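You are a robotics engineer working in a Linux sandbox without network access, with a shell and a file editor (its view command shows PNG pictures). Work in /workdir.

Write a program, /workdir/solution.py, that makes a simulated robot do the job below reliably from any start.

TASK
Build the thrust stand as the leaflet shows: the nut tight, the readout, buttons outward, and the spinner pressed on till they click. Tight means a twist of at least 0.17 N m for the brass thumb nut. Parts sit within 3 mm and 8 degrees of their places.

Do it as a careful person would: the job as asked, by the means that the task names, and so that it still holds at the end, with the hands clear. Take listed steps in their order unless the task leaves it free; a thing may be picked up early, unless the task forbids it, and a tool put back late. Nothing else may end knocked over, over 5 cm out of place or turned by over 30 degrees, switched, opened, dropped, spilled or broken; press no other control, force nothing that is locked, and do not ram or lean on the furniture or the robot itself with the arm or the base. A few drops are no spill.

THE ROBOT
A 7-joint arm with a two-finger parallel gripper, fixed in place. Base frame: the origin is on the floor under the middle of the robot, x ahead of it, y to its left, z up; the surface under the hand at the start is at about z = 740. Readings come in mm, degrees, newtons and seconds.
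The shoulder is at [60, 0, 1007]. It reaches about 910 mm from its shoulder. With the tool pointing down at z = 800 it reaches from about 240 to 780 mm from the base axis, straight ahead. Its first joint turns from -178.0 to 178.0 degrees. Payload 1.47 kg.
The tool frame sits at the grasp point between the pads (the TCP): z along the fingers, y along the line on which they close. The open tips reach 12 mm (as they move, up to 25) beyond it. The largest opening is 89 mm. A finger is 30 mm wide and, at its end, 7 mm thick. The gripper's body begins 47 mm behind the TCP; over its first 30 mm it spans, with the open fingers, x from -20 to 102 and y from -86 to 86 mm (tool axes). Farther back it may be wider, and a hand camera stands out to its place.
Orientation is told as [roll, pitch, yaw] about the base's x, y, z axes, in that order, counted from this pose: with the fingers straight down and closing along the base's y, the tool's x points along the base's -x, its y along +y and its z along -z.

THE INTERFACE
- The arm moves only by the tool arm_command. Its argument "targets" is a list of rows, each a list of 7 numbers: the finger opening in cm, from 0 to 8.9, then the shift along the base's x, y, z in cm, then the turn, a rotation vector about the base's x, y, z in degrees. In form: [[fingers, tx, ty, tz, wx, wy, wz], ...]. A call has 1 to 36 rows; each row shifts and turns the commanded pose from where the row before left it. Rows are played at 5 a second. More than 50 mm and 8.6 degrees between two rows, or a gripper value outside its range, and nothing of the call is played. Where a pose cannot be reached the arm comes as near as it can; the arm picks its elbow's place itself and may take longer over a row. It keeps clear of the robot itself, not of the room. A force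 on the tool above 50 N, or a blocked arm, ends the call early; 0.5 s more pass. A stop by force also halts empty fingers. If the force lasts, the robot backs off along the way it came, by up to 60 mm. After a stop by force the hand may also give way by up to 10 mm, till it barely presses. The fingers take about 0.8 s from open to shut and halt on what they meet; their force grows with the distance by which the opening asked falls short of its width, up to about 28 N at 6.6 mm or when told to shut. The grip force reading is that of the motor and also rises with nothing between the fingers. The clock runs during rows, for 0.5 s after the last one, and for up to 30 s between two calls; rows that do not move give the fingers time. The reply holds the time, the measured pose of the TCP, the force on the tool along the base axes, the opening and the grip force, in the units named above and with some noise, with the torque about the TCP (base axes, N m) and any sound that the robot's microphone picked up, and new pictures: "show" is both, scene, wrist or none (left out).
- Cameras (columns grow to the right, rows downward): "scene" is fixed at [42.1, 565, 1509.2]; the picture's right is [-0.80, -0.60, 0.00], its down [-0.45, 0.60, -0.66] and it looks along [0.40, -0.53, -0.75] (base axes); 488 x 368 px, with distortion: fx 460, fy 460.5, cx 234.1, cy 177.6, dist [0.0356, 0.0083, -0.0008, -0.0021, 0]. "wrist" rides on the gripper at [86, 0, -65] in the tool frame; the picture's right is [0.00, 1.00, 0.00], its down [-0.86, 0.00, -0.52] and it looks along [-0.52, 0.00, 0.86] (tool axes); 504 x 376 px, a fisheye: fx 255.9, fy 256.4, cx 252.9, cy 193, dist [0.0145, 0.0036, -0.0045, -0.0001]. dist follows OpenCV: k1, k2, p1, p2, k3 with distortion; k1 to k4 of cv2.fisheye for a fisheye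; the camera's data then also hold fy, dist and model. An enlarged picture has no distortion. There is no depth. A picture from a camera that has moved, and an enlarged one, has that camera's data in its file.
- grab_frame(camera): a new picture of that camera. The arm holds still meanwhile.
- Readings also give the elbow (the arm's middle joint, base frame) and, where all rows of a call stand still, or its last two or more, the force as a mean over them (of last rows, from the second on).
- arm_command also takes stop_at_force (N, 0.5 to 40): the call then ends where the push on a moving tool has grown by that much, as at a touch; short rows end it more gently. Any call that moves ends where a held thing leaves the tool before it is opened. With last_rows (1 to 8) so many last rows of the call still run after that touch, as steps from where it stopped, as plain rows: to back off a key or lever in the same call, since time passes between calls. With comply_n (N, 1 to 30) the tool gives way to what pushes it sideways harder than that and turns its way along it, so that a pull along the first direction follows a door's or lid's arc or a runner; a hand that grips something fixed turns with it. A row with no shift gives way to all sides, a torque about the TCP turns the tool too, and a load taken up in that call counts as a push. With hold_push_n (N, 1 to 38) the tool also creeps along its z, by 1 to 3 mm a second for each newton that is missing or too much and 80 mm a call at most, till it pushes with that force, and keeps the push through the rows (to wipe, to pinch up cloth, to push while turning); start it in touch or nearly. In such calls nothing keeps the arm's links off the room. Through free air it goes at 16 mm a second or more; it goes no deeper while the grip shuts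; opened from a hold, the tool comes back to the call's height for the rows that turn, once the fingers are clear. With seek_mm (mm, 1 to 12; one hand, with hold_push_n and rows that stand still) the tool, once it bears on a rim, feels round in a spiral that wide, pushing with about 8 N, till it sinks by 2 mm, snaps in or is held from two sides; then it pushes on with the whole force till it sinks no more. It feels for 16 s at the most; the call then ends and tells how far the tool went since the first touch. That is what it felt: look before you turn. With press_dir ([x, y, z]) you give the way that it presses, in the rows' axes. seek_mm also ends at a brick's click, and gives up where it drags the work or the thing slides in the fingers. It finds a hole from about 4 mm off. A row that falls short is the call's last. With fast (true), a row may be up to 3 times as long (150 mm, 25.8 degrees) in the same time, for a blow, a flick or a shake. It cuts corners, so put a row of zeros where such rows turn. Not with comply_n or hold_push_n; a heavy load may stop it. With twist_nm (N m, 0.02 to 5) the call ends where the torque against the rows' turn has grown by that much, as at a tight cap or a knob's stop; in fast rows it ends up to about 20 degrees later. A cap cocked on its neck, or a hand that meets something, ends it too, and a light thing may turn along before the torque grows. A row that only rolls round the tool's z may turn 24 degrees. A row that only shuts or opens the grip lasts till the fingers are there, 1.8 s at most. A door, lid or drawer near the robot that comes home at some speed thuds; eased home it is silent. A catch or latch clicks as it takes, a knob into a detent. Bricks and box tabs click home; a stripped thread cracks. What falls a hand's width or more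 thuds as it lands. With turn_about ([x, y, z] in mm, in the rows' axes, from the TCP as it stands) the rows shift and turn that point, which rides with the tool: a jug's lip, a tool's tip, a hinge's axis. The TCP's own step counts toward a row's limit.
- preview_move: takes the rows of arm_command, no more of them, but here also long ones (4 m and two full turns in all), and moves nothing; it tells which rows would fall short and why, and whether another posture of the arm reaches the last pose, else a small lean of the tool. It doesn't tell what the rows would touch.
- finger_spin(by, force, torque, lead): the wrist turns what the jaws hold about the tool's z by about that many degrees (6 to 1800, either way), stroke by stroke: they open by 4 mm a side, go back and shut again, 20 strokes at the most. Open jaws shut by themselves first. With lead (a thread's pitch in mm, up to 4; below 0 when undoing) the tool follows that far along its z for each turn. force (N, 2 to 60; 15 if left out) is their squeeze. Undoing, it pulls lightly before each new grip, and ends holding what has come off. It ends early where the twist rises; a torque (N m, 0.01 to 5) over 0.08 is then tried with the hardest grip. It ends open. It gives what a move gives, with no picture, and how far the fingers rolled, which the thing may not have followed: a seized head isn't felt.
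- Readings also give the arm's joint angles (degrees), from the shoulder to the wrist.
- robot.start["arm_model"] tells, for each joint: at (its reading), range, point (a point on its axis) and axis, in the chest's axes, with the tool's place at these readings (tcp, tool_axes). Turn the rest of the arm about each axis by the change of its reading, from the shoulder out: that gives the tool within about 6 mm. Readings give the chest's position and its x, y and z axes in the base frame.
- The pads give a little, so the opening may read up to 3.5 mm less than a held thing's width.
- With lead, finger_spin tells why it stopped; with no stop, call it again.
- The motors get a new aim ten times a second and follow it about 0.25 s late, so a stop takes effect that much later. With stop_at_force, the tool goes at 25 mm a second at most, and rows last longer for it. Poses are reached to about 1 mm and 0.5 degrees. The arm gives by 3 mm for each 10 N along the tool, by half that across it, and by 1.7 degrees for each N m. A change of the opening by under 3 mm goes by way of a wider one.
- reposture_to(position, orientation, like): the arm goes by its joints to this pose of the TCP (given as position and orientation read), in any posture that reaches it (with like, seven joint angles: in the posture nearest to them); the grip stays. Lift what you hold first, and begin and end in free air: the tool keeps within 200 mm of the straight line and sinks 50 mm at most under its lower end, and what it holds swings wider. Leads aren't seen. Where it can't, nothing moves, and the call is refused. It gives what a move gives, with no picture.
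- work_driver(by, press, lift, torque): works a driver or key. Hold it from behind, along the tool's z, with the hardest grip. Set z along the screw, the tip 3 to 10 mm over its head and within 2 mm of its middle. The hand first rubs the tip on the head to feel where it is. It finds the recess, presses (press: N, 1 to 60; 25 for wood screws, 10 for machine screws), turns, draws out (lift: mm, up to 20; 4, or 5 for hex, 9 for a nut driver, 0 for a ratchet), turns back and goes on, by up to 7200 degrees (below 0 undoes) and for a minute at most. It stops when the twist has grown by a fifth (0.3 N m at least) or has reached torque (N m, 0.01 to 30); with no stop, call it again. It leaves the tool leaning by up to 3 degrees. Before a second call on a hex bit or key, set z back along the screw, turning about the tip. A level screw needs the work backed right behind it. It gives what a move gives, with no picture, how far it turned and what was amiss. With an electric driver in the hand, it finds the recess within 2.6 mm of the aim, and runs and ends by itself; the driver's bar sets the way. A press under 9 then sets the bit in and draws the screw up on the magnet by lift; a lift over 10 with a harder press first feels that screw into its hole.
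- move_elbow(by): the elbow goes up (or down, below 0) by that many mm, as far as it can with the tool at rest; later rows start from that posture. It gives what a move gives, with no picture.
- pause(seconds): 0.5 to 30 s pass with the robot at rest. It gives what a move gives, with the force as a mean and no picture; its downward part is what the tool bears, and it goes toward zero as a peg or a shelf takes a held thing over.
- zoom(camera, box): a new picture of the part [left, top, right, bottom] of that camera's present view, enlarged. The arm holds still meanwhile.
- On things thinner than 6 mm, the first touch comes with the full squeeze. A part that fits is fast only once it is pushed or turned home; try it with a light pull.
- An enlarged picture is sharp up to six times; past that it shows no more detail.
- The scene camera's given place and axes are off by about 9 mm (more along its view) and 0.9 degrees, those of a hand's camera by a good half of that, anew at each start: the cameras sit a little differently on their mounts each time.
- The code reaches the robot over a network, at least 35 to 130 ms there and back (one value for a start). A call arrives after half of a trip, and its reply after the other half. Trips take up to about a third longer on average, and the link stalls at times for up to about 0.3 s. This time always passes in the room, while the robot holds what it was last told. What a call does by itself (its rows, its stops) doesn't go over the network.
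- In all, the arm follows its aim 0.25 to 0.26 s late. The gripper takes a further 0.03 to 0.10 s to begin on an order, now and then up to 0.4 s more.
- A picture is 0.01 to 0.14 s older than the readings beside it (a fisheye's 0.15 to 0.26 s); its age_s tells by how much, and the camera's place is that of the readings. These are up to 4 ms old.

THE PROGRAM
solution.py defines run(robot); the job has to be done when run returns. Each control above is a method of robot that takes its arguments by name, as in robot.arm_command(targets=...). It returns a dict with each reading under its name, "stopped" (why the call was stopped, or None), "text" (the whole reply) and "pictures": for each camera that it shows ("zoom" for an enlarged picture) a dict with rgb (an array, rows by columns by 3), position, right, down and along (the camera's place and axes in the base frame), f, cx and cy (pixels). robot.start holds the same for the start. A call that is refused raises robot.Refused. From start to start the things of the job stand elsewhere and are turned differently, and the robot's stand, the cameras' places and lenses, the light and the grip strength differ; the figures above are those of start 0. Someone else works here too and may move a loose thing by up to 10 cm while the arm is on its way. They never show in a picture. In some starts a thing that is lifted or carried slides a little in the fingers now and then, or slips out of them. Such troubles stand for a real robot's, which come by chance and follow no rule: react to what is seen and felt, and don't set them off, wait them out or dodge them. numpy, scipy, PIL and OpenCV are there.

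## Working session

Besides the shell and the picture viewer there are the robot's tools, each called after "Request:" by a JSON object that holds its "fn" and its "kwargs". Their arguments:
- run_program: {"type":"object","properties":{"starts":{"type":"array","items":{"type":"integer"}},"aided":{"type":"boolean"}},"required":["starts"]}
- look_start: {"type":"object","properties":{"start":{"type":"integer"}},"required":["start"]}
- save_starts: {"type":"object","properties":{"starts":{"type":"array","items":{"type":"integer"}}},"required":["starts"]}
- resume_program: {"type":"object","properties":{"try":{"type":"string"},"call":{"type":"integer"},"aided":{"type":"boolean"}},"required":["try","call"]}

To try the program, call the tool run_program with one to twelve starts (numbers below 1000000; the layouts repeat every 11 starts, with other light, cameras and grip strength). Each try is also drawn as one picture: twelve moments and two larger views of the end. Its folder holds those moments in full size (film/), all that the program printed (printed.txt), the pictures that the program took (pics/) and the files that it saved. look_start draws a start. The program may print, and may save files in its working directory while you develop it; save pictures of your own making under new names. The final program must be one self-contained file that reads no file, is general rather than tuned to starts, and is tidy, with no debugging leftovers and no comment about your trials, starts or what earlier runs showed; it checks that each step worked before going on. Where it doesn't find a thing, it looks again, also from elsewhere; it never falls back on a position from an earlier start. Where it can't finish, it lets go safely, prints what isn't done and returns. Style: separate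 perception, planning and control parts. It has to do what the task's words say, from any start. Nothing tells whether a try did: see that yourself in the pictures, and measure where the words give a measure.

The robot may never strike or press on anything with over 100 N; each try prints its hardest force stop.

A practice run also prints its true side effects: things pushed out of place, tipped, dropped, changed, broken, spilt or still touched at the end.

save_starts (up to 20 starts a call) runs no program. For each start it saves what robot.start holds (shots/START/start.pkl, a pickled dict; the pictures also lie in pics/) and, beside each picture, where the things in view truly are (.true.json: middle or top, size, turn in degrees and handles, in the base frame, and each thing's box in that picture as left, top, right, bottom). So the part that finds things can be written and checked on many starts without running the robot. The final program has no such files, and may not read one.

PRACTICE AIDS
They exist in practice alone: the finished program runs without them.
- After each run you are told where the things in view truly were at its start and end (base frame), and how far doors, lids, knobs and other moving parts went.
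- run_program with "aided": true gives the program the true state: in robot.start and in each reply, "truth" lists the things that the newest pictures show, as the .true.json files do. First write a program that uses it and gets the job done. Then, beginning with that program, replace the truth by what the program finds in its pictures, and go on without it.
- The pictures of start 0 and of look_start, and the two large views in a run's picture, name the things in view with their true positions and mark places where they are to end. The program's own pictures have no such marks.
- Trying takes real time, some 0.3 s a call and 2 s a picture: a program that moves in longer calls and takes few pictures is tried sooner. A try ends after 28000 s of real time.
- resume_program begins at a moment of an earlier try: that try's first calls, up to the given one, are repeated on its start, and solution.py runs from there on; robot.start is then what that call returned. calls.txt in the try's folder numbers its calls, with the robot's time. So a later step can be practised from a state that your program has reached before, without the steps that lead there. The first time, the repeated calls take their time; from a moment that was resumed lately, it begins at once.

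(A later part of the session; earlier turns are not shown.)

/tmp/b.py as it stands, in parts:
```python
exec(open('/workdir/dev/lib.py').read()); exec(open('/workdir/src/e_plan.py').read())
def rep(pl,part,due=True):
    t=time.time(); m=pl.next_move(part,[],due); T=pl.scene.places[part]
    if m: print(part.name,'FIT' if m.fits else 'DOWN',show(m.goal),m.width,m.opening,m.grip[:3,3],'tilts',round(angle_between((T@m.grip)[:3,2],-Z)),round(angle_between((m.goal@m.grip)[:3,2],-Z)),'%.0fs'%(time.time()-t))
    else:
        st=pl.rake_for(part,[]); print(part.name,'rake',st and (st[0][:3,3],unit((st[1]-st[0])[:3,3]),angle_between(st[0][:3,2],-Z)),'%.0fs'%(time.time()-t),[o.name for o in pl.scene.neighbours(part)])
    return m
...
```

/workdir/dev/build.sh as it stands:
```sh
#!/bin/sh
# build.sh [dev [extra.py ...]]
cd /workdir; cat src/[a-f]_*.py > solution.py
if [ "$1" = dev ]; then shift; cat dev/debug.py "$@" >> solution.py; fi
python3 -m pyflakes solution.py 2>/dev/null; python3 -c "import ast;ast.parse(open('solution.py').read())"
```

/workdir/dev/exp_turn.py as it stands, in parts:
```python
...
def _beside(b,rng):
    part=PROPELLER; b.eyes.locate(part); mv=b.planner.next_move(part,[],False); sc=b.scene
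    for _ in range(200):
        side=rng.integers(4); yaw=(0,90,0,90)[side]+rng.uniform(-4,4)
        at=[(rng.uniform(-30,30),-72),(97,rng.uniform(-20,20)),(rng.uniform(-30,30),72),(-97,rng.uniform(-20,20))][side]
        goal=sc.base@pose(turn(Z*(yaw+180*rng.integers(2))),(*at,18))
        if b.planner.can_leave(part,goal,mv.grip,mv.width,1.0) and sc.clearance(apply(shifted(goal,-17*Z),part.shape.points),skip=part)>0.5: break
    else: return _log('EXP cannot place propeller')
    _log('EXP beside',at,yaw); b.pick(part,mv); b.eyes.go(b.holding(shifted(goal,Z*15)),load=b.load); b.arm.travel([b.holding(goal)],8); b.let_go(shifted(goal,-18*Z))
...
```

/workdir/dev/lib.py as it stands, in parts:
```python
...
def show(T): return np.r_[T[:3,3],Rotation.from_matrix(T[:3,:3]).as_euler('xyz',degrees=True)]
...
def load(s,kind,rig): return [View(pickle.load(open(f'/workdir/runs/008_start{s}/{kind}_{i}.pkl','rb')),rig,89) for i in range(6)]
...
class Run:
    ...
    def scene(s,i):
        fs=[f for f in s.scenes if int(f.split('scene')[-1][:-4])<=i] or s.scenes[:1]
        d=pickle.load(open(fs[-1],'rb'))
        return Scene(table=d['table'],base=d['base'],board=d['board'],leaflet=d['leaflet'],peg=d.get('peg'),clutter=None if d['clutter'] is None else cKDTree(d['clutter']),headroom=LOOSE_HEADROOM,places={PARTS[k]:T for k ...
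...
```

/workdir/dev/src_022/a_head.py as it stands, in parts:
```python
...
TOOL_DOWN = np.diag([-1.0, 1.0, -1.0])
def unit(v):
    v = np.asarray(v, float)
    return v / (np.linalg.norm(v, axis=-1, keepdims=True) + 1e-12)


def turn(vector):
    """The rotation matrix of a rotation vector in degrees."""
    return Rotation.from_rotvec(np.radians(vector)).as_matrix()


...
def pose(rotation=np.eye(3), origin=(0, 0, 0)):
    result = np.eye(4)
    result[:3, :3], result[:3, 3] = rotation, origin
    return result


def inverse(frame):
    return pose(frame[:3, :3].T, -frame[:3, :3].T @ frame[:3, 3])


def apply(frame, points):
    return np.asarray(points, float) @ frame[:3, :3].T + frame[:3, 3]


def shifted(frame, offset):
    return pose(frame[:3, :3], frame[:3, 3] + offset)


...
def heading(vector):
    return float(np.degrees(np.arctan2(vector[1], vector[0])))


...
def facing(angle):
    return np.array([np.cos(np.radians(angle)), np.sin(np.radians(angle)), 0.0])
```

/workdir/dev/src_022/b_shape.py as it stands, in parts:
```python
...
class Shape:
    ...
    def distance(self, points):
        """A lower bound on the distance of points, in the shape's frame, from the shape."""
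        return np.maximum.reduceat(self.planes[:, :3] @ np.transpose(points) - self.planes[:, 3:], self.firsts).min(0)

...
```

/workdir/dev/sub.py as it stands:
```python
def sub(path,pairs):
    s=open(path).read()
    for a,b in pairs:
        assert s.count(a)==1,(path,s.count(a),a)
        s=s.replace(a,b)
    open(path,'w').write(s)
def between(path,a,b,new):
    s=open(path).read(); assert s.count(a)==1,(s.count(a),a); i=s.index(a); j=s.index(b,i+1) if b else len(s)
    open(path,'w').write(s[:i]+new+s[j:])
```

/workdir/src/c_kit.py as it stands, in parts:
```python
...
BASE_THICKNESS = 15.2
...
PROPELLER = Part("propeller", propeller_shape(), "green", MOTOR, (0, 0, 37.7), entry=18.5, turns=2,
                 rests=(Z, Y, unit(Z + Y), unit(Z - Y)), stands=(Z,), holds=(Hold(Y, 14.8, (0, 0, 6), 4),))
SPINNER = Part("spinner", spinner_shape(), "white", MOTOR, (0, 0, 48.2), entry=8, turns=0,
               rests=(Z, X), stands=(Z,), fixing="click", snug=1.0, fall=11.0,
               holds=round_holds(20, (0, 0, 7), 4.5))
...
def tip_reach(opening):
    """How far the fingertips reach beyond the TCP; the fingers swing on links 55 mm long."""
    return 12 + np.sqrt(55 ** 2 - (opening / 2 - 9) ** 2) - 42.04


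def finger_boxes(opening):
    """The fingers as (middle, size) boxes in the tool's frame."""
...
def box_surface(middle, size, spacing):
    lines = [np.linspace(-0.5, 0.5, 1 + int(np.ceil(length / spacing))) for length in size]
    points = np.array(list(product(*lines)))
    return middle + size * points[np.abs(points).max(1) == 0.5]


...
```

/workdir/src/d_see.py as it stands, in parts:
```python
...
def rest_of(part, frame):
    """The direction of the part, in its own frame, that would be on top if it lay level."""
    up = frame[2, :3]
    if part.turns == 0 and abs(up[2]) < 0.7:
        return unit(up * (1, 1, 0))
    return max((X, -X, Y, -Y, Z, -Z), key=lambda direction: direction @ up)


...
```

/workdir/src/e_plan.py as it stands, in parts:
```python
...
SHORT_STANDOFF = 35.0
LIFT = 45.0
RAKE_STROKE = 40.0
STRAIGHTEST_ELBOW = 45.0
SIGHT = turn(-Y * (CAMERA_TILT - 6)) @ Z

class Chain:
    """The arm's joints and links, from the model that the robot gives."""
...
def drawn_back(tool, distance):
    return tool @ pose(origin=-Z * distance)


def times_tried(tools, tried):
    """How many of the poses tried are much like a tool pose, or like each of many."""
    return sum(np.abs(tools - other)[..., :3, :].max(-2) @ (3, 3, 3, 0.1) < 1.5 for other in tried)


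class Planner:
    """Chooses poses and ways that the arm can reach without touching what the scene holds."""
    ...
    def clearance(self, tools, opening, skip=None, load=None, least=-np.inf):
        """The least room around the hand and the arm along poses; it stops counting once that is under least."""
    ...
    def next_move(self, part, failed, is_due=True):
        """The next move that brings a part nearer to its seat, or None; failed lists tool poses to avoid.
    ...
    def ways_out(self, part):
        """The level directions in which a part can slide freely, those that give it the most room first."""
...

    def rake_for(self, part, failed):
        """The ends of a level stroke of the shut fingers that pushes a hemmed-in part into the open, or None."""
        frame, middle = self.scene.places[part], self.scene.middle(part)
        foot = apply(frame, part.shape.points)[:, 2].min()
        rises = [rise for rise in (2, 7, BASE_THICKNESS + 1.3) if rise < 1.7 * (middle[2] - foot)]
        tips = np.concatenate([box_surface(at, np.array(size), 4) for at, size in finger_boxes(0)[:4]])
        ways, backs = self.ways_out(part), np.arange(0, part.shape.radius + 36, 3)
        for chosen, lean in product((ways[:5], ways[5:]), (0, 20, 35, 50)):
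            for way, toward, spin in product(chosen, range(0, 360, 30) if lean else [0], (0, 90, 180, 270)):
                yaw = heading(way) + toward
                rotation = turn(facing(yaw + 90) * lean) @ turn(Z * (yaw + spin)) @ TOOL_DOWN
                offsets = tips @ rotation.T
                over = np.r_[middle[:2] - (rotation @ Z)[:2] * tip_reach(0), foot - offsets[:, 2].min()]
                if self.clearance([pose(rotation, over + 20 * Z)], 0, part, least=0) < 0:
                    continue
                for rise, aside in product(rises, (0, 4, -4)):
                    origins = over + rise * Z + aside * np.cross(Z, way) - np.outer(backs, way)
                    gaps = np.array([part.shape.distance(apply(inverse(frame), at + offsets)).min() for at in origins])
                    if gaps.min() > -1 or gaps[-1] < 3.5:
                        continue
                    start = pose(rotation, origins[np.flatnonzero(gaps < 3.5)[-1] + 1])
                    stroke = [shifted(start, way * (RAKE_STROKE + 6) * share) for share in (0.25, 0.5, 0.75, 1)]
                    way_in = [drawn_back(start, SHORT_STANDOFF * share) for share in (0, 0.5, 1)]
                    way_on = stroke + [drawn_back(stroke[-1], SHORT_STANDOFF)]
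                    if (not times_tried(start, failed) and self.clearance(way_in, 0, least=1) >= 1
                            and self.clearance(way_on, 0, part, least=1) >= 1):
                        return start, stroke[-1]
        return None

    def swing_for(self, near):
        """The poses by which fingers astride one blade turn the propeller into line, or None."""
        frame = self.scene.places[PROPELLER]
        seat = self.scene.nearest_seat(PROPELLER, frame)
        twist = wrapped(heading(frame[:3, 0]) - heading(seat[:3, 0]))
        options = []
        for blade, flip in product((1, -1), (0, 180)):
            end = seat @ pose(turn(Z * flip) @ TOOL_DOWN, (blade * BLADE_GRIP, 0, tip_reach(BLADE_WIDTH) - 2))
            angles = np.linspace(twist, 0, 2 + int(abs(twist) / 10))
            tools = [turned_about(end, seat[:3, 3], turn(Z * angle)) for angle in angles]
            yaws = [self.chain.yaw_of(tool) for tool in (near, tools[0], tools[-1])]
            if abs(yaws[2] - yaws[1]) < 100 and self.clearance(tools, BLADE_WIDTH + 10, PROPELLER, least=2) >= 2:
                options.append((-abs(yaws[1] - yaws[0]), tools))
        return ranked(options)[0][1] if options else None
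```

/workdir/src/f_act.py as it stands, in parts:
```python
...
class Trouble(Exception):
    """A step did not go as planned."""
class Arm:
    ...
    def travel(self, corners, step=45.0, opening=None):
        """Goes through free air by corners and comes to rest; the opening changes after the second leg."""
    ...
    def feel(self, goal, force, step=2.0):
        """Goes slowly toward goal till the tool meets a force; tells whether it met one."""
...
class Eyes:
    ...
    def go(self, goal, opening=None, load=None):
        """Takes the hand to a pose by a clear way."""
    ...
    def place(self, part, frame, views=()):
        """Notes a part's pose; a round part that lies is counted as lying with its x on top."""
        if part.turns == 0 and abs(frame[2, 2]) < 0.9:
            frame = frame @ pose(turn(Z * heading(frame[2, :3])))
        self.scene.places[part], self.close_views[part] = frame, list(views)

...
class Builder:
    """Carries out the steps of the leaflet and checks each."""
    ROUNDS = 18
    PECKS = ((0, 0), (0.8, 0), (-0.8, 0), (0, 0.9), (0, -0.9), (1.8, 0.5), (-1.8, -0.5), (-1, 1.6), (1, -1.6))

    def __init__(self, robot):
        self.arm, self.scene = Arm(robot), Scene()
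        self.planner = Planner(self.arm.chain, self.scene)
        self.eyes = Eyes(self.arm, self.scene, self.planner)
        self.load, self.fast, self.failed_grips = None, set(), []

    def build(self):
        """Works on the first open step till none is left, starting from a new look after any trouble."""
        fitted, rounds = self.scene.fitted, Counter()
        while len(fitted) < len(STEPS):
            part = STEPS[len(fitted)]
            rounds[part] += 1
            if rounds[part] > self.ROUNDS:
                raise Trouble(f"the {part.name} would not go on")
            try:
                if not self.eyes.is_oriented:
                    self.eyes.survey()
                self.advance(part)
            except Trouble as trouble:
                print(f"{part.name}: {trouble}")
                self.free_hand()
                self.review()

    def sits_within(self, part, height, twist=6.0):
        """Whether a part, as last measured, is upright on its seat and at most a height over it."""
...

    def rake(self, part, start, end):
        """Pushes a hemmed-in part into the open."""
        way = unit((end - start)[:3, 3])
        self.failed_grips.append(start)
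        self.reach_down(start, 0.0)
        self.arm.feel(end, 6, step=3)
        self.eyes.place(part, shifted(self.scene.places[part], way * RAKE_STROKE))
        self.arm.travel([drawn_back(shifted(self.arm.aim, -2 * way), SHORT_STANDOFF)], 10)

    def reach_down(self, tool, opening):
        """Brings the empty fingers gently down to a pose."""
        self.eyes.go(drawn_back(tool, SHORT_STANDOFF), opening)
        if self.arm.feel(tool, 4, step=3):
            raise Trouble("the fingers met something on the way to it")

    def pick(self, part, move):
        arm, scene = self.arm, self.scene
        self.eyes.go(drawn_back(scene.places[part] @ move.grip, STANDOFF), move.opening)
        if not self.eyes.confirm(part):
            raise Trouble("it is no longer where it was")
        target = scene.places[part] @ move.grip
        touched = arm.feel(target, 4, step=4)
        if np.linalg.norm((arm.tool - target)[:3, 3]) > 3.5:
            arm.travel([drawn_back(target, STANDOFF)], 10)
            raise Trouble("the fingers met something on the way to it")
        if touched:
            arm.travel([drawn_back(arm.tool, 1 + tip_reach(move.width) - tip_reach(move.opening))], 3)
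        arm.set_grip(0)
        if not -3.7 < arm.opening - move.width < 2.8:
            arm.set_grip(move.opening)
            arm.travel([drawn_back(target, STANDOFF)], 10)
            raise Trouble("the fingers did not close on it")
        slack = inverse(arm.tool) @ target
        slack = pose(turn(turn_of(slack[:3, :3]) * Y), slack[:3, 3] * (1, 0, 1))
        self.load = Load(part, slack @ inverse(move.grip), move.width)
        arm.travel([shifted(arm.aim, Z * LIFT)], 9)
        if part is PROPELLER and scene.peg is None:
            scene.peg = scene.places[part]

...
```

```bash
cd /workdir && for s in 0 8; do echo == $s; grep -vE "sight|confirm|flat|calib|feel" runs/023_start$s/log.txt | cut -c1-170 | awk '/EXP leave thumb/{f=1} /EXP leave spinner|EXP beside/{f=0} f'; done;  for s in 4 10; do echo == $s; grep -vE "sight|confirm|flat|calib" runs/023_start$s/log.txt | cut -c1-170 | awk '/EXP leave spinner/{f=1} /EXP leave thumb|EXP beside/{f=0} f'; done
```

```text
== 0
[ 171   113 #63] EXP leave thumb nut [1. 0. 0.]
[ 181   124 #68]    shut 23.6 27.9 [0.3, 0.2, -0.2] [ 15.  30.  34. 117.  -7.  49.  52.]
[ 193   132 #72]  held  72 0.55 0.54 shift [-0.05  0.19  0.08] turn [-0.19 -0.04  0.05]
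[ 220   153 #83] inspect thumb nut [365.4 374.2 759.5  -0.  -90.   -8.8] [0.53 0.47] [80, 83] 
[ 221   153 #83] EXP leave thumb nut [-0. -0. -1.]
[ 234   168 #88]    shut 21.7 27.9 [0.4, 0.6, 1.8] [ 26.  27.  21. 116.   4.  47.  53.]
[ 245   175 #92]  held  92 0.67 0.58 shift [ 1.08 -0.06 -0.23] turn [-0.   -1.77 -0.01]
[ 266   196 #103] inspect thumb nut [ 359.3  378.3  762.7 -180.     0.   171.4] [0.7  0.69] [100, 103] 
[ 270   196 #103] move thumb nut DOWN [431.6 380.4 772.6 165.  -90.    0. ] 24 42.0 tilt 23 68 at [ -1.   0. -15.]
[ 287   214 #109]    shut 22.2 27.7 [1.1, 0.1, 0.5] [ 47.  18.  10. 131. -51.  30. -72.]
[ 303   225 #113]  held  113 0.48 0.44 shift [-0.49  0.26  0.22] turn [ 0.05  0.75 -0.02]
[ 329   246 #124] inspect thumb nut [429.2 380.5 759.5 165.4 -90.    0. ] [0.58 0.46] [121, 124] 
[ 330   246 #124] move thumb nut DOWN [438.8 378.4 754.4   0.    0.  165. ] 24 42.0 tilt 23 68 at [20. -0. 17.]
[ 343   260 #129]    shut 22.5 27.4 [-0.4, -0.3, -0.7] [31. 37.  9. 97. 14. 61. 44.]
[ 350   266 #131]    note stopped in row 13: the held thing left the tool; the commanded pose is now the measured on None [78.0, 23.9, -20.2, 123.4, -63.0, 39.8, 126.8] 0
[ 350   266 #131] TROUBLE stopped in row 13: the held thing left the tool; the commanded pose is now the measured one go set_down
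[ 353   270 #133] overlook 4
[ 388   296 #152] inspect thumb nut [ 427.1  386.8  759.5 -180.   -90.   -44.3] [0.57 0.48] [149, 152] 
[ 389   296 #152] move thumb nut DOWN [ 438.8  378.4  750.5    0.     0.  -105. ] 24 42.0 tilt 68 23 at [14. -0. 26.]
[ 404   314 #157]    shut 22.2 28.1 [0.2, -0.9, 0.9] [  18.   52.    5.   90.   55.   84. -144.]
[ 407   317 #158]    note stopped in row 9: the held thing left the tool; the commanded pose is now the measured one None [16.9, 45.9, 5.3, 92.7, 54.6, 85.7, -141.4] 0.0 
[ 407   317 #158] TROUBLE stopped in row 9: the held thing left the tool; the commanded pose is now the measured one pick carry_out
[ 410   321 #160] overlook 4
[ 441   345 #179] inspect thumb nut [426.  392.3 747.7  -0.   -0.   -1.4] [0.64 0.56] [176, 179] 
[ 442   345 #179] move thumb nut DOWN [438.8 378.4 747.7   0.    0.   45. ] 24 42.0 tilt 0 0 at [ 0.  0. 29.]
[ 442   345 #179] EXP upright and free thumb nut after 3
[ 459   356 #185] inspect propeller [543.3 -40.  751.7   0.    0.  105.4] [0.66 0.68] [182, 185] 
[ 461   356 #185] move propeller DOWN [ 519.4  319.2  747.7    0.     0.  -145.2] 14.8 32.8 tilt 0 0 at [ 0.  0. 27.]
[ 791   646 #317] EXP leave thumb nut [1. 0. 0.]
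[ 801   658 #322]    shut 23.5 28.3 [-0.2, -0.1, 0.3] [ 24.  37.  22. 100.  -3.  56.  46.]
[ 813   665 #326]  held  326 0.56 0.52 shift [-0.39  0.24  0.15] turn [ 0.27 -0.15 -0.07]
[ 837   686 #337] inspect thumb nut [384.9 376.8 759.5  -0.  -90.  -10. ] [0.58 0.46] [334, 337] 
[ 838   686 #337] EXP leave thumb nut [-0. -0. -1.]
[ 850   699 #342]    shut 22.2 28.2 [0.4, 0.1, 0.2] [ 37.  28.   7. 113.  12.  49.  46.]
[ 861   706 #346]  held  346 0.66 0.6 shift [ 0.94 -0.11 -0.2 ] turn [-0.   -1.57 -0.01]
[ 883   727 #357] inspect thumb nut [ 379.6  376.9  762.7 -180.     0.   169.9] [0.67 0.68] [354, 357] 
[ 885   727 #357] move thumb nut DOWN [ 471.5  377.2  772.6 -167.8  -90.     0. ] 24 42.0 tilt 23 68 at [ -1.   0. -15.]
[ 901   746 #363]    shut 21.9 27.7 [-0.1, -0.1, 0.6] [ 58.  20.  -4. 129. -44.  28. -77.]
[ 918   756 #367]  held  367 0.5 0.39 shift [-0.84  0.24  0.34] turn [ 0.06  0.76 -0.03]
[ 946   776 #378] inspect thumb nut [ 471.3  377.   759.5    0.   -90.  -167.4] [0.63 0.48] [375, 378] 
[ 947   776 #378] move thumb nut DOWN [ 478.8  378.8  754.4    0.     0.  -167.8] 24 42.0 tilt 22 68 at [20. -0. 17.]
[ 959   790 #383]    shut 22.1 27.8 [0.5, -0.7, 0.4] [36. 50.  3. 74.  8. 77. 23.]
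[ 975   800 #388]  held  388 0.55 0.47 shift [ 0.61  0.31 -0.18] turn [ 0.01 -1.25  0.03]
[1002   824 #401] inspect thumb nut [479.2 378.4 747.7   0.   -0.    0.2] [0.72 0.72] [397, 401] 
[1002   824 #401] move thumb nut DOWN [378.8 377.9 747.7   0.    0.  -70.1] 24 42.0 tilt 0 0 at [ 0.  0. 29.]
[1002   824 #401] EXP upright and free thumb nut after 2
[1014   835 #407] inspect propeller [516.9 239.5 747.7  -0.    0.   95.2] [0.71 0.66] [404, 407] 
[1016   835 #407] move propeller DOWN [519.6 299.2 747.7   0.    0.   63.1] 14.8 32.8 tilt 15 15 at [ 4.  0. 30.]
== 8
[1236   741 #322] EXP leave thumb nut [1. 0. 0.]
[1247   755 #327]    shut 22.3 21.3 [0.0, -0.7, 0.3] [34. 55. -2. 64. 10. 74. 28.]
[1259   764 #332]  held  332 0.38 0.02 shift [ 4.49 -0.25 -1.15] turn [-0.    1.02  0.  ]
[1289   791 #345] inspect thumb nut [555.8 347.2 760.1 -54.1 -90.    0. ] [0.43 0.48 0.5 ] [339, 342, 345] 
[1290   791 #345] EXP leave thumb nut [-0. -0. -1.]
[1304   809 #350]    shut 22.2 20.8 [0.6, 1.1, -0.6] [23. 41.  8. 91. 12. 50. 75.]
[1315   816 #354]  held  354 0.66 0.55 shift [ 0.77 -0.18 -0.13] turn [ 0.   -1.87  0.01]
[1334   836 #365] inspect thumb nut [548.7 353.5 763.3 180.    0.  125.6] [0.69 0.7 ] [362, 365] 
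[1335   836 #365] move thumb nut DOWN [541.9 357.9 773.3 156.  -90.    0. ] 24 42.0 tilt 23 68 at [ -1.   0. -15.]
[1346   848 #370]    shut 22.6 21.1 [-0.6, 0.7, -0.2] [ 28.  43.  19.  89. -42.  60. -58.]
[1360   858 #374]  held  374 0.49 0.4 shift [-0.65 -0.18  0.27] turn [-0.03  0.91  0.01]
[1383   878 #385] inspect thumb nut [542.8 358.8 760.1 154.4 -90.    0. ] [0.54 0.44] [382, 385] 
[1384   878 #385] move thumb nut DOWN [548.7 354.9 755.   -0.    0.  126. ] 24 42.0 tilt 22 68 at [20. -0. 17.]
[1396   892 #390]    shut 22.3 20.9 [0.5, -0.4, 0.7] [18. 52. 16. 73.  6. 69. 53.]
[1407   900 #394]  held  394 0.61 0.49 shift [ 0.8  -0.27 -0.28] turn [-0.02 -0.42 -0.06]
[1427   920 #405] inspect thumb nut [549.4 354.3 748.3   0.   -0.   -0.1] [0.7  0.57] [402, 405] 
[1428   920 #405] move thumb nut DOWN [468.7 354.8 748.3   0.    0.  131. ] 24 42.0 tilt 0 0 at [ 0.  0. 29.]
[1428   920 #405] EXP upright and free thumb nut after 2
[1438   930 #411] inspect propeller [460.8 228.5 748.3  -0.   -0.    1.3] [0.66 0.67] [408, 411] 
[1439   930 #411] move NONE
== 4
[ 463   305 #137] EXP leave spinner [1. 0. 0.]
[ 471   315 #141]    feel False err [-0.01 -0.15  1.89] F [-0.5, 0.0, 2.0] w 28.6 
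[ 473   316 #142]    shut 20.1 28.6 [0.6, -1.2, 2.1] [37. 44. -0. 84. 14. 72. 29.]
[ 488   326 #147]  held  147 0.7 0.7 shift [-0.14 -0.03  0.18] turn [ 0.08 -0.32 -0.03]
[ 493   331 #149]    feel True  F [0.5, 1.2, 0.2] w 20.1 
[ 511   346 #158] inspect spinner [ 476.    32.9  759.  -180.   -80.9  129.1] [0.79 0.67] [155, 158] 
[ 512   346 #158] move spinner DOWN [ 467.5   40.8  756.7    0.     0.  -144.3] 20 38.0 tilt 62 38 at [18. -0. 21.]
[ 524   362 #163]    feel False err [-0.46 -0.48 -0.68] F [-0.6, -0.4, 0.1] w 38.1 
[ 526   364 #164]    shut 19.4 28.0 [0.8, 0.1, 2.1] [ 44.  21. -11. 144. -85.  58. 162.]
[ 544   376 #170]  held  170 0.42 0.41 shift [ 0.05 -0.05  0.09] turn [ 0.03 -0.11 -0.02]
[ 551   381 #172]    feel True  F [0.4, 0.2, -0.3] w 19.4 
[ 558   390 #176] twisted [ 42.5 -50.8 -39.  140.8 -15.9  48.3 157.5]
[ 560   394 #177] REPOSTURE [  2.5 -14.9  -0.8 110.6  -0.1  84.3   0.1]
[ 572   406 #183] inspect spinner [466.4  41.7 748.    0.   -0.    0.1] [0.75 0.66] [180, 183] 
[ 573   406 #183] move spinner DOWN [467.5  40.8 748.   -0.    0.    5.7] 20 38.0 tilt 0 0 at [ 0.  0. 27.]
[ 573   406 #183] EXP upright and free spinner after 1
[ 583   416 #189] inspect propeller [573.4 161.9 748.    0.    0.  177.6] [0.63 0.65] [186, 189] 
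[ 589   416 #189] move NONE
== 10
[ 691   486 #227] EXP leave spinner [1. 0. 0.]
[ 700   497 #231]    feel False err [0.52 1.84 0.94] F [0.3, -0.6, -0.3] w 37.7 
[ 701   498 #232]    shut 19.9 25.9 [0.4, 0.1, -0.2] [ 22.  -1. -27. 154.  -3.  49.  -2.]
[ 714   506 #236]  held  236 0.69 0.67 shift [-0.44 -0.06  0.29] turn [ 0.1  -0.58 -0.04]
[ 720   511 #238]    feel True  F [0.4, 1.7, 0.5] w 19.9 
[ 739   526 #247] inspect spinner [ 433.8 -166.9  759.3  180.   -80.4  101.1] [0.78 0.68] [244, 247] 
[ 740   526 #247] move spinner DOWN [ 430.3 -154.5  756.5    0.     0.  -172.7] 20 38.0 tilt 62 38 at [18. -0. 21.]
[ 753   542 #252]    feel False err [ 0.35 -0.87  1.35] F [-0.5, 0.6, -0.1] w 38.2 
[ 755   543 #253]    shut 19.5 26.3 [0.6, -0.5, -1.0] [ -0.  20.   6. 145. -88.  64. 163.]
[ 773   556 #259]  held  259 0.34 0.31 shift [ 0.33 -0.11  0.47] turn [-0.    0.53  0.  ]
[ 779   561 #261]    feel True  F [-0.5, -0.5, 0.5] w 19.5 
[ 787   570 #265] twisted [ 15.1 -51.7 -39.8 140.8 -17.3  48.8 158.5]
[ 790   574 #266] REPOSTURE [-25.1 -14.8  -1.2 110.6  -0.2  84.2   0.2]
[ 802   585 #272] inspect spinner [ 430.3 -154.   747.8   -0.    -0.    -0.4] [0.76 0.67] [269, 272] 
[ 802   585 #272] move spinner DOWN [ 430.3 -154.5  747.8    0.     0.    97.3] 20 38.0 tilt 0 0 at [ 0.  0. 27.]
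[ 802   585 #272] EXP upright and free spinner after 1
[ 832   606 #282] inspect propeller FAILED [345.4  49.7 747.8  -0.    0.   75. ] 0.22 [275, 279, 282]
[ 832   606 #282] overlook 4
[ 858   625 #293] overlook 10
[ 888   656 #312] twisted [  0.3 -31.9  39.9 118.5  30.4  81.9 -63.6]
[ 889   658 #313] REPOSTURE [ 58.  -14.7   0.8 110.5   0.3  84.3  -0.1]
[ 942   695 #335] inspect propeller [364.4  14.2 748.5  -4.2   4.7  70.1] [0.65 0.5 ] [332, 335] 
[ 942   695 #335] move NONE
```

```bash
cd /workdir && cat > /tmp/e1.py <<'EOF'
exec(open('dev/sub.py').read())
sub('src/c_kit.py',[('''               rests=(Z, X), stands=(Z,), fixing="click", snug=1.0, fall=11.0,''','''               rests=(Z, unit(X - 0.25 * Z)), stands=(Z,), fixing="click", snug=1.0, fall=13.5,''')])
sub('src/d_see.py',[("        return unit(up * (1, 1, 0))\n","        return turn(Z * heading(up)) @ part.rests[-1]\n")])
between('src/e_plan.py','    def rake_for(self','    def swing_for(','''    def stances_behind(self, part, way, lean):
        """The tool poses of one lean with the shut fingertips just behind a part that is to be pushed one way."""
        frame, middle = self.scene.places[part], self.scene.middle(part)
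        points = apply(frame, part.shape.points) - middle
        tips = np.concatenate([box_surface(at, np.array(size), 4) for at, size in finger_boxes(0)[:4]])
        across, backs = np.cross(Z, way), np.outer(np.arange(0, part.shape.radius + 39, 3), way)
        rises = [rise for rise in (3, 8, BASE_THICKNESS + 1.3) if rise < np.ptp(points[:, 2]) - 3]
        asides = [0, 4, -4] + [side * aside for aside in np.arange(30, (points @ across).max(), 12) for side in (1, -1)]
        for toward, spin in product(range(0, 360, 30) if lean else [0], (0, 90, 180, 270)):
            yaw = heading(way) + toward
            rotation = turn(facing(yaw + 90) * lean) @ turn(Z * (yaw + spin)) @ TOOL_DOWN
            offsets = tips @ rotation.T
            over = middle + np.r_[-rotation[:2, 2] * tip_reach(0), points[:, 2].min() - offsets[:, 2].min()]
            if self.clearance([pose(rotation, over + 20 * Z)], 0, part, least=0) < 0:
                continue
            for rise, aside in product(rises, asides):
                origins = over + rise * Z + aside * across - backs
                gaps = part.shape.distance(apply(inverse(frame), (origins[:, None] + offsets).reshape(-1, 3)))
                gaps = gaps.reshape(len(origins), -1).min(1)
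                if gaps.min() < -1 and gaps[-1] > RAKE_GAP:
                    yield pose(rotation, origins[np.flatnonzero(gaps <= RAKE_GAP)[-1] + 1])

    def rake_for(self, part, failed):
        """The ends of a level stroke of the shut fingers that pushes a hemmed-in part into the open, or None."""
        ways, least, best = self.ways_out(part), 1.2, None
        for chosen, lean in product((ways[:6], ways[6:]), (0, 20, 35, 50)):
            for way, start in ((way, start) for way in chosen for start in self.stances_behind(part, way, lean)):
                stroke = [shifted(start, way * (RAKE_STROKE + RAKE_GAP) * share) for share in np.linspace(0, 1, 7)]
                room = self.clearance([drawn_back(start, SHORT_STANDOFF * k / 2) for k in (0, 1, 2)], 0, least=least)
                if room > least and not times_tried(start, failed):
                    tools = stroke + [drawn_back(stroke[-1], SHORT_STANDOFF)]
                    room = min(room, self.clearance(tools, 0, part, least=least))
                    least, best = (room, (start, stroke[-1])) if room > least else (least, best)
                    if least > 3:
                        return best
        return best

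''')
sub('src/e_plan.py',[("RAKE_STROKE = 40.0\n","RAKE_STROKE = 40.0\nRAKE_GAP = 5.0\n")])
between('src/f_act.py','    def rake(self, part','    def pick(self','''    def rake(self, part, start, end):
        """Pushes a hemmed-in part into the open."""
        arm, stroke = self.arm, (end - start)[:3, 3]
        self.failed_grips.append(start)
        self.reach_down(start, 0.0)
        arm.feel(shifted(arm.aim, stroke), 6, step=3)
        self.eyes.place(part, shifted(self.scene.places[part], 0.7 * (arm.tool - start)[:3, 3]))
        arm.travel([drawn_back(shifted(arm.aim, -2 * unit(stroke)), SHORT_STANDOFF)], 10)

    def reach_down(self, tool, opening):
        """Brings the empty fingers gently to a pose, or to just short of it where they touch."""
        self.eyes.go(drawn_back(tool, SHORT_STANDOFF), opening)
        if self.arm.feel(tool, 4, step=3):
            is_there = np.linalg.norm((self.arm.tool - tool)[:3, 3]) < 3
            self.arm.travel([drawn_back(self.arm.aim, 1.5 if is_there else SHORT_STANDOFF)], 10)
            if not is_there:
                raise Trouble("the fingers met something on the way to it")

''')
sub('src/f_act.py',[('''            except Trouble as trouble:
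                print(f"{part.name}: {trouble}")
''','''            except Trouble as trouble:
                print(f"{part.name}: {trouble}")
                rounds[part, str(trouble)] += 1
                if rounds[part, str(trouble)] > self.REPEATS:
                    raise
'''),("    ROUNDS = 18\n","    ROUNDS = 20\n    REPEATS = 6\n")])
sub('dev/exp_turn.py',[("mv=b.planner.next_move(part,[],False); sc=b.scene\n","mv=b.planner.next_move(part,[],False); sc=b.scene\n    if mv is None: return\n")])
EOF
python3 /tmp/e1.py; awk 'length>120{print FILENAME": "FNR}' src/*.py
cat > /tmp/c.py <<'EOF'
src=open('/tmp/b.py').read().split("R=Run")[0]; exec(src)
for name,ids in (('023_start0',(203,215,424)),('023_start4',(78,90)),('023_start8',(79,)),('023_start10',(81,93,178))):
    R=Run(name); chain=Chain(pickle.load(open(f'/workdir/shots/{name.split("start")[1]}/start.pkl','rb')))
    for i in ids:
        sc=R.scene(i); print(name,i,show(sc.places[PROPELLER]),end=' '); rep(Planner(chain,sc),PROPELLER,False); sys.stdout.flush()
EOF
OMP_NUM_THREADS=1 timeout 550 python3 /tmp/c.py
```

```text
023_start0 203 [523.15 162.68 747.71   0.     0.    95.05] propeller rake (array([530.54,  79.01, 774.93]), array([-0.09,  1.  ,  0.  ]), 0.00011459665254114654) 2s []
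023_start0 215 [520.18 203.62 747.71  -0.     0.    94.49] propeller rake (array([530.74, 120.2 , 774.93]), array([-0.08,  1.  ,  0.  ]), 0.00011459665254114654) 2s []
023_start0 424 [ 451.83  235.28  747.71    0.      0.   -178.61] propeller rake (array([529.18, 212.18, 774.93]), array([-0.52,  0.85,  0.  ]), 0.00011459665254114654) 3s []
023_start4 78 [490.25 162.78 748.02  -0.    -0.   179.63] propeller rake (array([567.17, 187.25, 775.23]), array([-0.51, -0.86,  0.  ]), 0.00011459347208369784) 3s []
023_start4 90 [531.53 162.48 748.02   0.    -0.   179.45] propeller rake (array([584.81, 193.74, 775.23]), array([-0.51, -0.86,  0.  ]), 0.00011459665254114654) 1s []
023_start8 79 [449.53 227.91 748.34  -0.    -0.    -0.04] propeller rake (array([519.68, 210.49, 778.4 ]), array([-0.26,  0.97,  0.  ]), 50.00000000009616) 111s []
023_start10 81 [368.7   56.87 747.82   0.     0.   -86.49] propeller rake (array([398.31, -18.22, 775.04]), array([-0.89,  0.45,  0.  ]), 0.00011459665254114654) 3s []
023_start10 93 [371.5   15.39 747.82   0.    -0.   -86.16] propeller rake (array([405.96, -54.59, 775.04]), array([-0.75,  0.66,  0.  ]), 0.00011459347208369784) 1s ['spinner']
023_start10 178 [365.64  13.79 748.78  -3.83   4.66  70.66] propeller rake (array([377.89, -46.22, 774.98]), array([-0.65,  0.76,  0.  ]), 0.00011459665254114654) 1s ['spinner']
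```

```bash
cd /workdir && cat > dev/twist.py <<'EOF'


# ---- dev only: the first time, leaves the propeller out of line ----
_fit=Builder.fit
def _twisted_fit(self,seat):
    if self.load.part is not PROPELLER or _S.get('twisted'): return _fit(self,seat)
    seat=seat@pose(turn(Z*(-25 if int(self.scene.base[1,3])%2 else 25))); self.scene.nearest_seat=lambda *a:seat
    try: _fit(self,seat); _S['twisted']=True
    finally: del self.scene.nearest_seat
Builder.fit=_twisted_fit
EOF
sh dev/build.sh dev dev/drops.py dev/twist.py; rm -rf dev/src_024; cp -r src dev/src_024
```

```text
(no output)
```

Request:
{"fn": "run_program", "kwargs": {"starts": [22,15,19,11]}}

```text
start 22: the program ran to its end; ended at 1890 s after 888 calls; force stops 0; side effects: none; picture: runs/024_start22/film.png
truly, at the start (base frame, mm): thrust stand base middle [450.0, 139.0, 778.0], turned -89.0 degrees; load cell middle [329.0, 239.0, 761.0], turned -110.0 degrees; motor post middle [348.0, 49.0, 783.0], turned 127.0 degrees; test motor middle [356.0, 126.0, 776.0], turned -88.0 degrees; green test propeller middle [542.0, -40.0, 757.0], turned -74.0 degrees; brass thumb nut middle [347.0, 376.0, 755.0], turned -140.0 degrees; spinner cap middle [480.0, -99.0, 760.0], turned 123.0 degrees; readout module middle [568.0, 170.0, 758.0], turned -97.0 degrees; grey work board middle [480.0, 139.0, 749.0], turned -89.0 degrees; thrust stand leaflet middle [763.0, 102.0, 873.0], turned -93.0 degrees
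truly, at the end (base frame, mm): thrust stand base middle [450.0, 139.0, 778.0], turned -89.0 degrees; load cell middle [473.0, 148.0, 791.0], turned -89.0 degrees; motor post middle [473.0, 116.0, 831.0], turned -89.0 degrees; test motor middle [472.0, 116.0, 884.0], turned 90.0 degrees; green test propeller middle [472.0, 116.0, 899.0], turned -88.0 degrees; brass thumb nut middle [472.0, 179.0, 803.0], turned 29.0 degrees; spinner cap middle [444.0, -102.0, 756.0], turned -113.0 degrees; readout module middle [416.0, 159.0, 776.0], turned -89.0 degrees; folded orange t-shirt middle [453.0, -315.0, 771.0], turned -89.0 degrees; folded orange t-shirt middle [462.0, -322.0, 750.0], turned -91.0 degrees; grey work board middle [480.0, 139.0, 749.0], turned -89.0 degrees; thrust stand leaflet middle [763.0, 102.0, 873.0], turned -93.0 degrees; orange club t-shirt middle [779.0, -290.0, 775.0]
readout: stopped in row 8: the held thing left the tool; the commanded pose is now the measured one
readout: TEST DROP
readout: stopped in row 9: the held thing left the tool; the commanded pose is now the measured one
readout: stopped in row 31: the held thing left the tool; the commanded pose is now the measured one
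thumb nut: TEST DROP
motor: TEST DROP
spinner: TEST DROP
Stopped: the spinner would not go on.
Not done: spinner

start 15: the program ran to its end; ended at 1742 s after 712 calls; force stops 0; side effects: none; picture: runs/024_start15/film.png
truly, at the start (base frame, mm): thrust stand base middle [483.0, 261.0, 778.0], turned -91.0 degrees; load cell middle [580.0, 489.0, 763.0], turned -70.0 degrees; motor post middle [467.0, 444.0, 783.0], turned 2.0 degrees; test motor middle [387.0, 421.0, 776.0], turned 35.0 degrees; green test propeller middle [568.0, 79.0, 757.0], turned -76.0 degrees; brass thumb nut middle [650.0, 401.0, 755.0], turned -27.0 degrees; spinner cap middle [474.0, 371.0, 760.0], turned 4.0 degrees; readout module middle [448.0, 537.0, 756.0], turned 58.0 degrees
truly, at the end (base frame, mm): thrust stand base middle [483.0, 261.0, 778.0], turned -91.0 degrees; load cell middle [505.0, 269.0, 791.0], turned -91.0 degrees; motor post middle [505.0, 236.0, 831.0], turned -92.0 degrees; test motor middle [504.0, 236.0, 884.0], turned -93.0 degrees; green test propeller middle [504.0, 237.0, 899.0], turned -93.0 degrees; brass thumb nut middle [506.0, 300.0, 803.0], turned -128.0 degrees; spinner cap middle [481.0, 302.0, 780.0], turned -26.0 degrees; readout module middle [449.0, 282.0, 776.0], turned -91.0 degrees; grey work board middle [513.0, 260.0, 749.0], turned -91.0 degrees; thrust stand leaflet middle [812.0, 337.0, 873.0], turned -88.0 degrees
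load cell: TEST DROP
thumb nut: TEST DROP
motor post: TEST DROP
motor: TEST DROP
propeller: TEST DROP
spinner: TEST DROP
spinner: there is no way to take it
spinner: there is no way to take it
spinner: there is no way to take it
spinner: there is no way to take it
spinner: there is no way to take it
spinner: there is no way to take it
spinner: there is no way to take it
Stopped: there is no way to take it.
Not done: spinner

start 19: the program ran to its end; ended at 1203 s after 571 calls; force stops 0; side effects: none; picture: runs/024_start19/film.png
truly, at the start (base frame, mm): thrust stand base middle [440.0, 135.0, 778.0], turned -90.0 degrees; load cell middle [349.0, 332.0, 763.0], turned 77.0 degrees; motor post middle [634.0, 205.0, 775.0], turned -171.0 degrees; test motor middle [332.0, 204.0, 776.0], turned -54.0 degrees; green test propeller middle [530.0, -45.0, 757.0], turned -75.0 degrees; brass thumb nut middle [565.0, 367.0, 755.0], turned -17.0 degrees; spinner cap middle [446.0, -18.0, 760.0], turned 103.0 degrees; readout module middle [372.0, 429.0, 750.0], turned -137.0 degrees; grey work board middle [470.0, 135.0, 749.0], turned -90.0 degrees; thrust stand leaflet middle [792.0, 83.0, 873.0], turned -82.0 degrees
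truly, at the end (base frame, mm): thrust stand base middle [440.0, 135.0, 778.0], turned -90.0 degrees; load cell middle [462.0, 143.0, 791.0], turned -90.0 degrees; motor post middle [462.0, 111.0, 831.0], turned 0.0 degrees; test motor middle [462.0, 111.0, 884.0], turned -90.0 degrees; green test propeller middle [479.0, 35.0, 762.0], turned -108.0 degrees; brass thumb nut middle [462.0, 175.0, 803.0], turned -155.0 degrees; spinner cap middle [446.0, -18.0, 760.0], turned 103.0 degrees; readout module middle [406.0, 155.0, 776.0], turned -90.0 degrees; grey work board middle [470.0, 135.0, 749.0], turned -90.0 degrees; thrust stand leaflet middle [792.0, 83.0, 873.0], turned -82.0 degrees; folded orange t-shirt middle [453.0, -315.0, 771.0], turned -89.0 degrees; folded orange t-shirt middle [462.0, -322.0, 750.0], turned -91.0 degrees
readout: TEST DROP
load cell: TEST DROP
thumb nut: TEST DROP
motor post: TEST DROP
propeller: TEST DROP
propeller: the fingers met something on the way to it
propeller: the fingers met something on the way to it
propeller: the fingers met something on the way to it
propeller: the fingers met something on the way to it
propeller: the fingers met something on the way to it
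propeller: the fingers met something on the way to it
propeller: the fingers met something on the way to it
Stopped: the fingers met something on the way to it.
Not done: propeller, spinner

start 11: the program ran to its end; ended at 1129 s after 400 calls; force stops 0; side effects: none; picture: runs/024_start11/film.png
truly, at the start (base frame, mm): thrust stand base middle [450.0, 139.0, 778.0], turned -89.0 degrees; load cell middle [329.0, 239.0, 761.0], turned -110.0 degrees; motor post middle [348.0, 49.0, 783.0], turned 127.0 degrees; test motor middle [356.0, 126.0, 776.0], turned -88.0 degrees; green test propeller middle [542.0, -40.0, 757.0], turned -74.0 degrees; brass thumb nut middle [347.0, 376.0, 755.0], turned -140.0 degrees; spinner cap middle [480.0, -99.0, 760.0], turned 123.0 degrees; readout module middle [568.0, 170.0, 758.0], turned -97.0 degrees; grey work board middle [480.0, 139.0, 749.0], turned -89.0 degrees
truly, at the end (base frame, mm): thrust stand base middle [450.0, 139.0, 778.0], turned -89.0 degrees; load cell middle [471.0, 147.0, 791.0], turned -89.0 degrees; motor post middle [366.0, 110.0, 769.0], turned 113.0 degrees; test motor middle [350.0, 134.0, 776.0], turned -82.0 degrees; green test propeller middle [542.0, -40.0, 757.0], turned -74.0 degrees; brass thumb nut middle [471.0, 180.0, 803.0], turned 41.0 degrees; spinner cap middle [480.0, -99.0, 760.0], turned 123.0 degrees; readout module middle [415.0, 159.0, 776.0], turned -89.0 degrees; grey work board middle [480.0, 139.0, 749.0], turned -89.0 degrees; thrust stand leaflet middle [763.0, 102.0, 873.0], turned -93.0 degrees
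readout: TEST DROP
motor post: TEST DROP
motor post: there is no way to take it
motor post: there is no way to take it
motor post: there is no way to take it
motor post: there is no way to take it
motor post: there is no way to take it
motor post: there is no way to take it
motor post: there is no way to take it
Stopped: there is no way to take it.
Not done: motor post, motor, propeller, spinner
```

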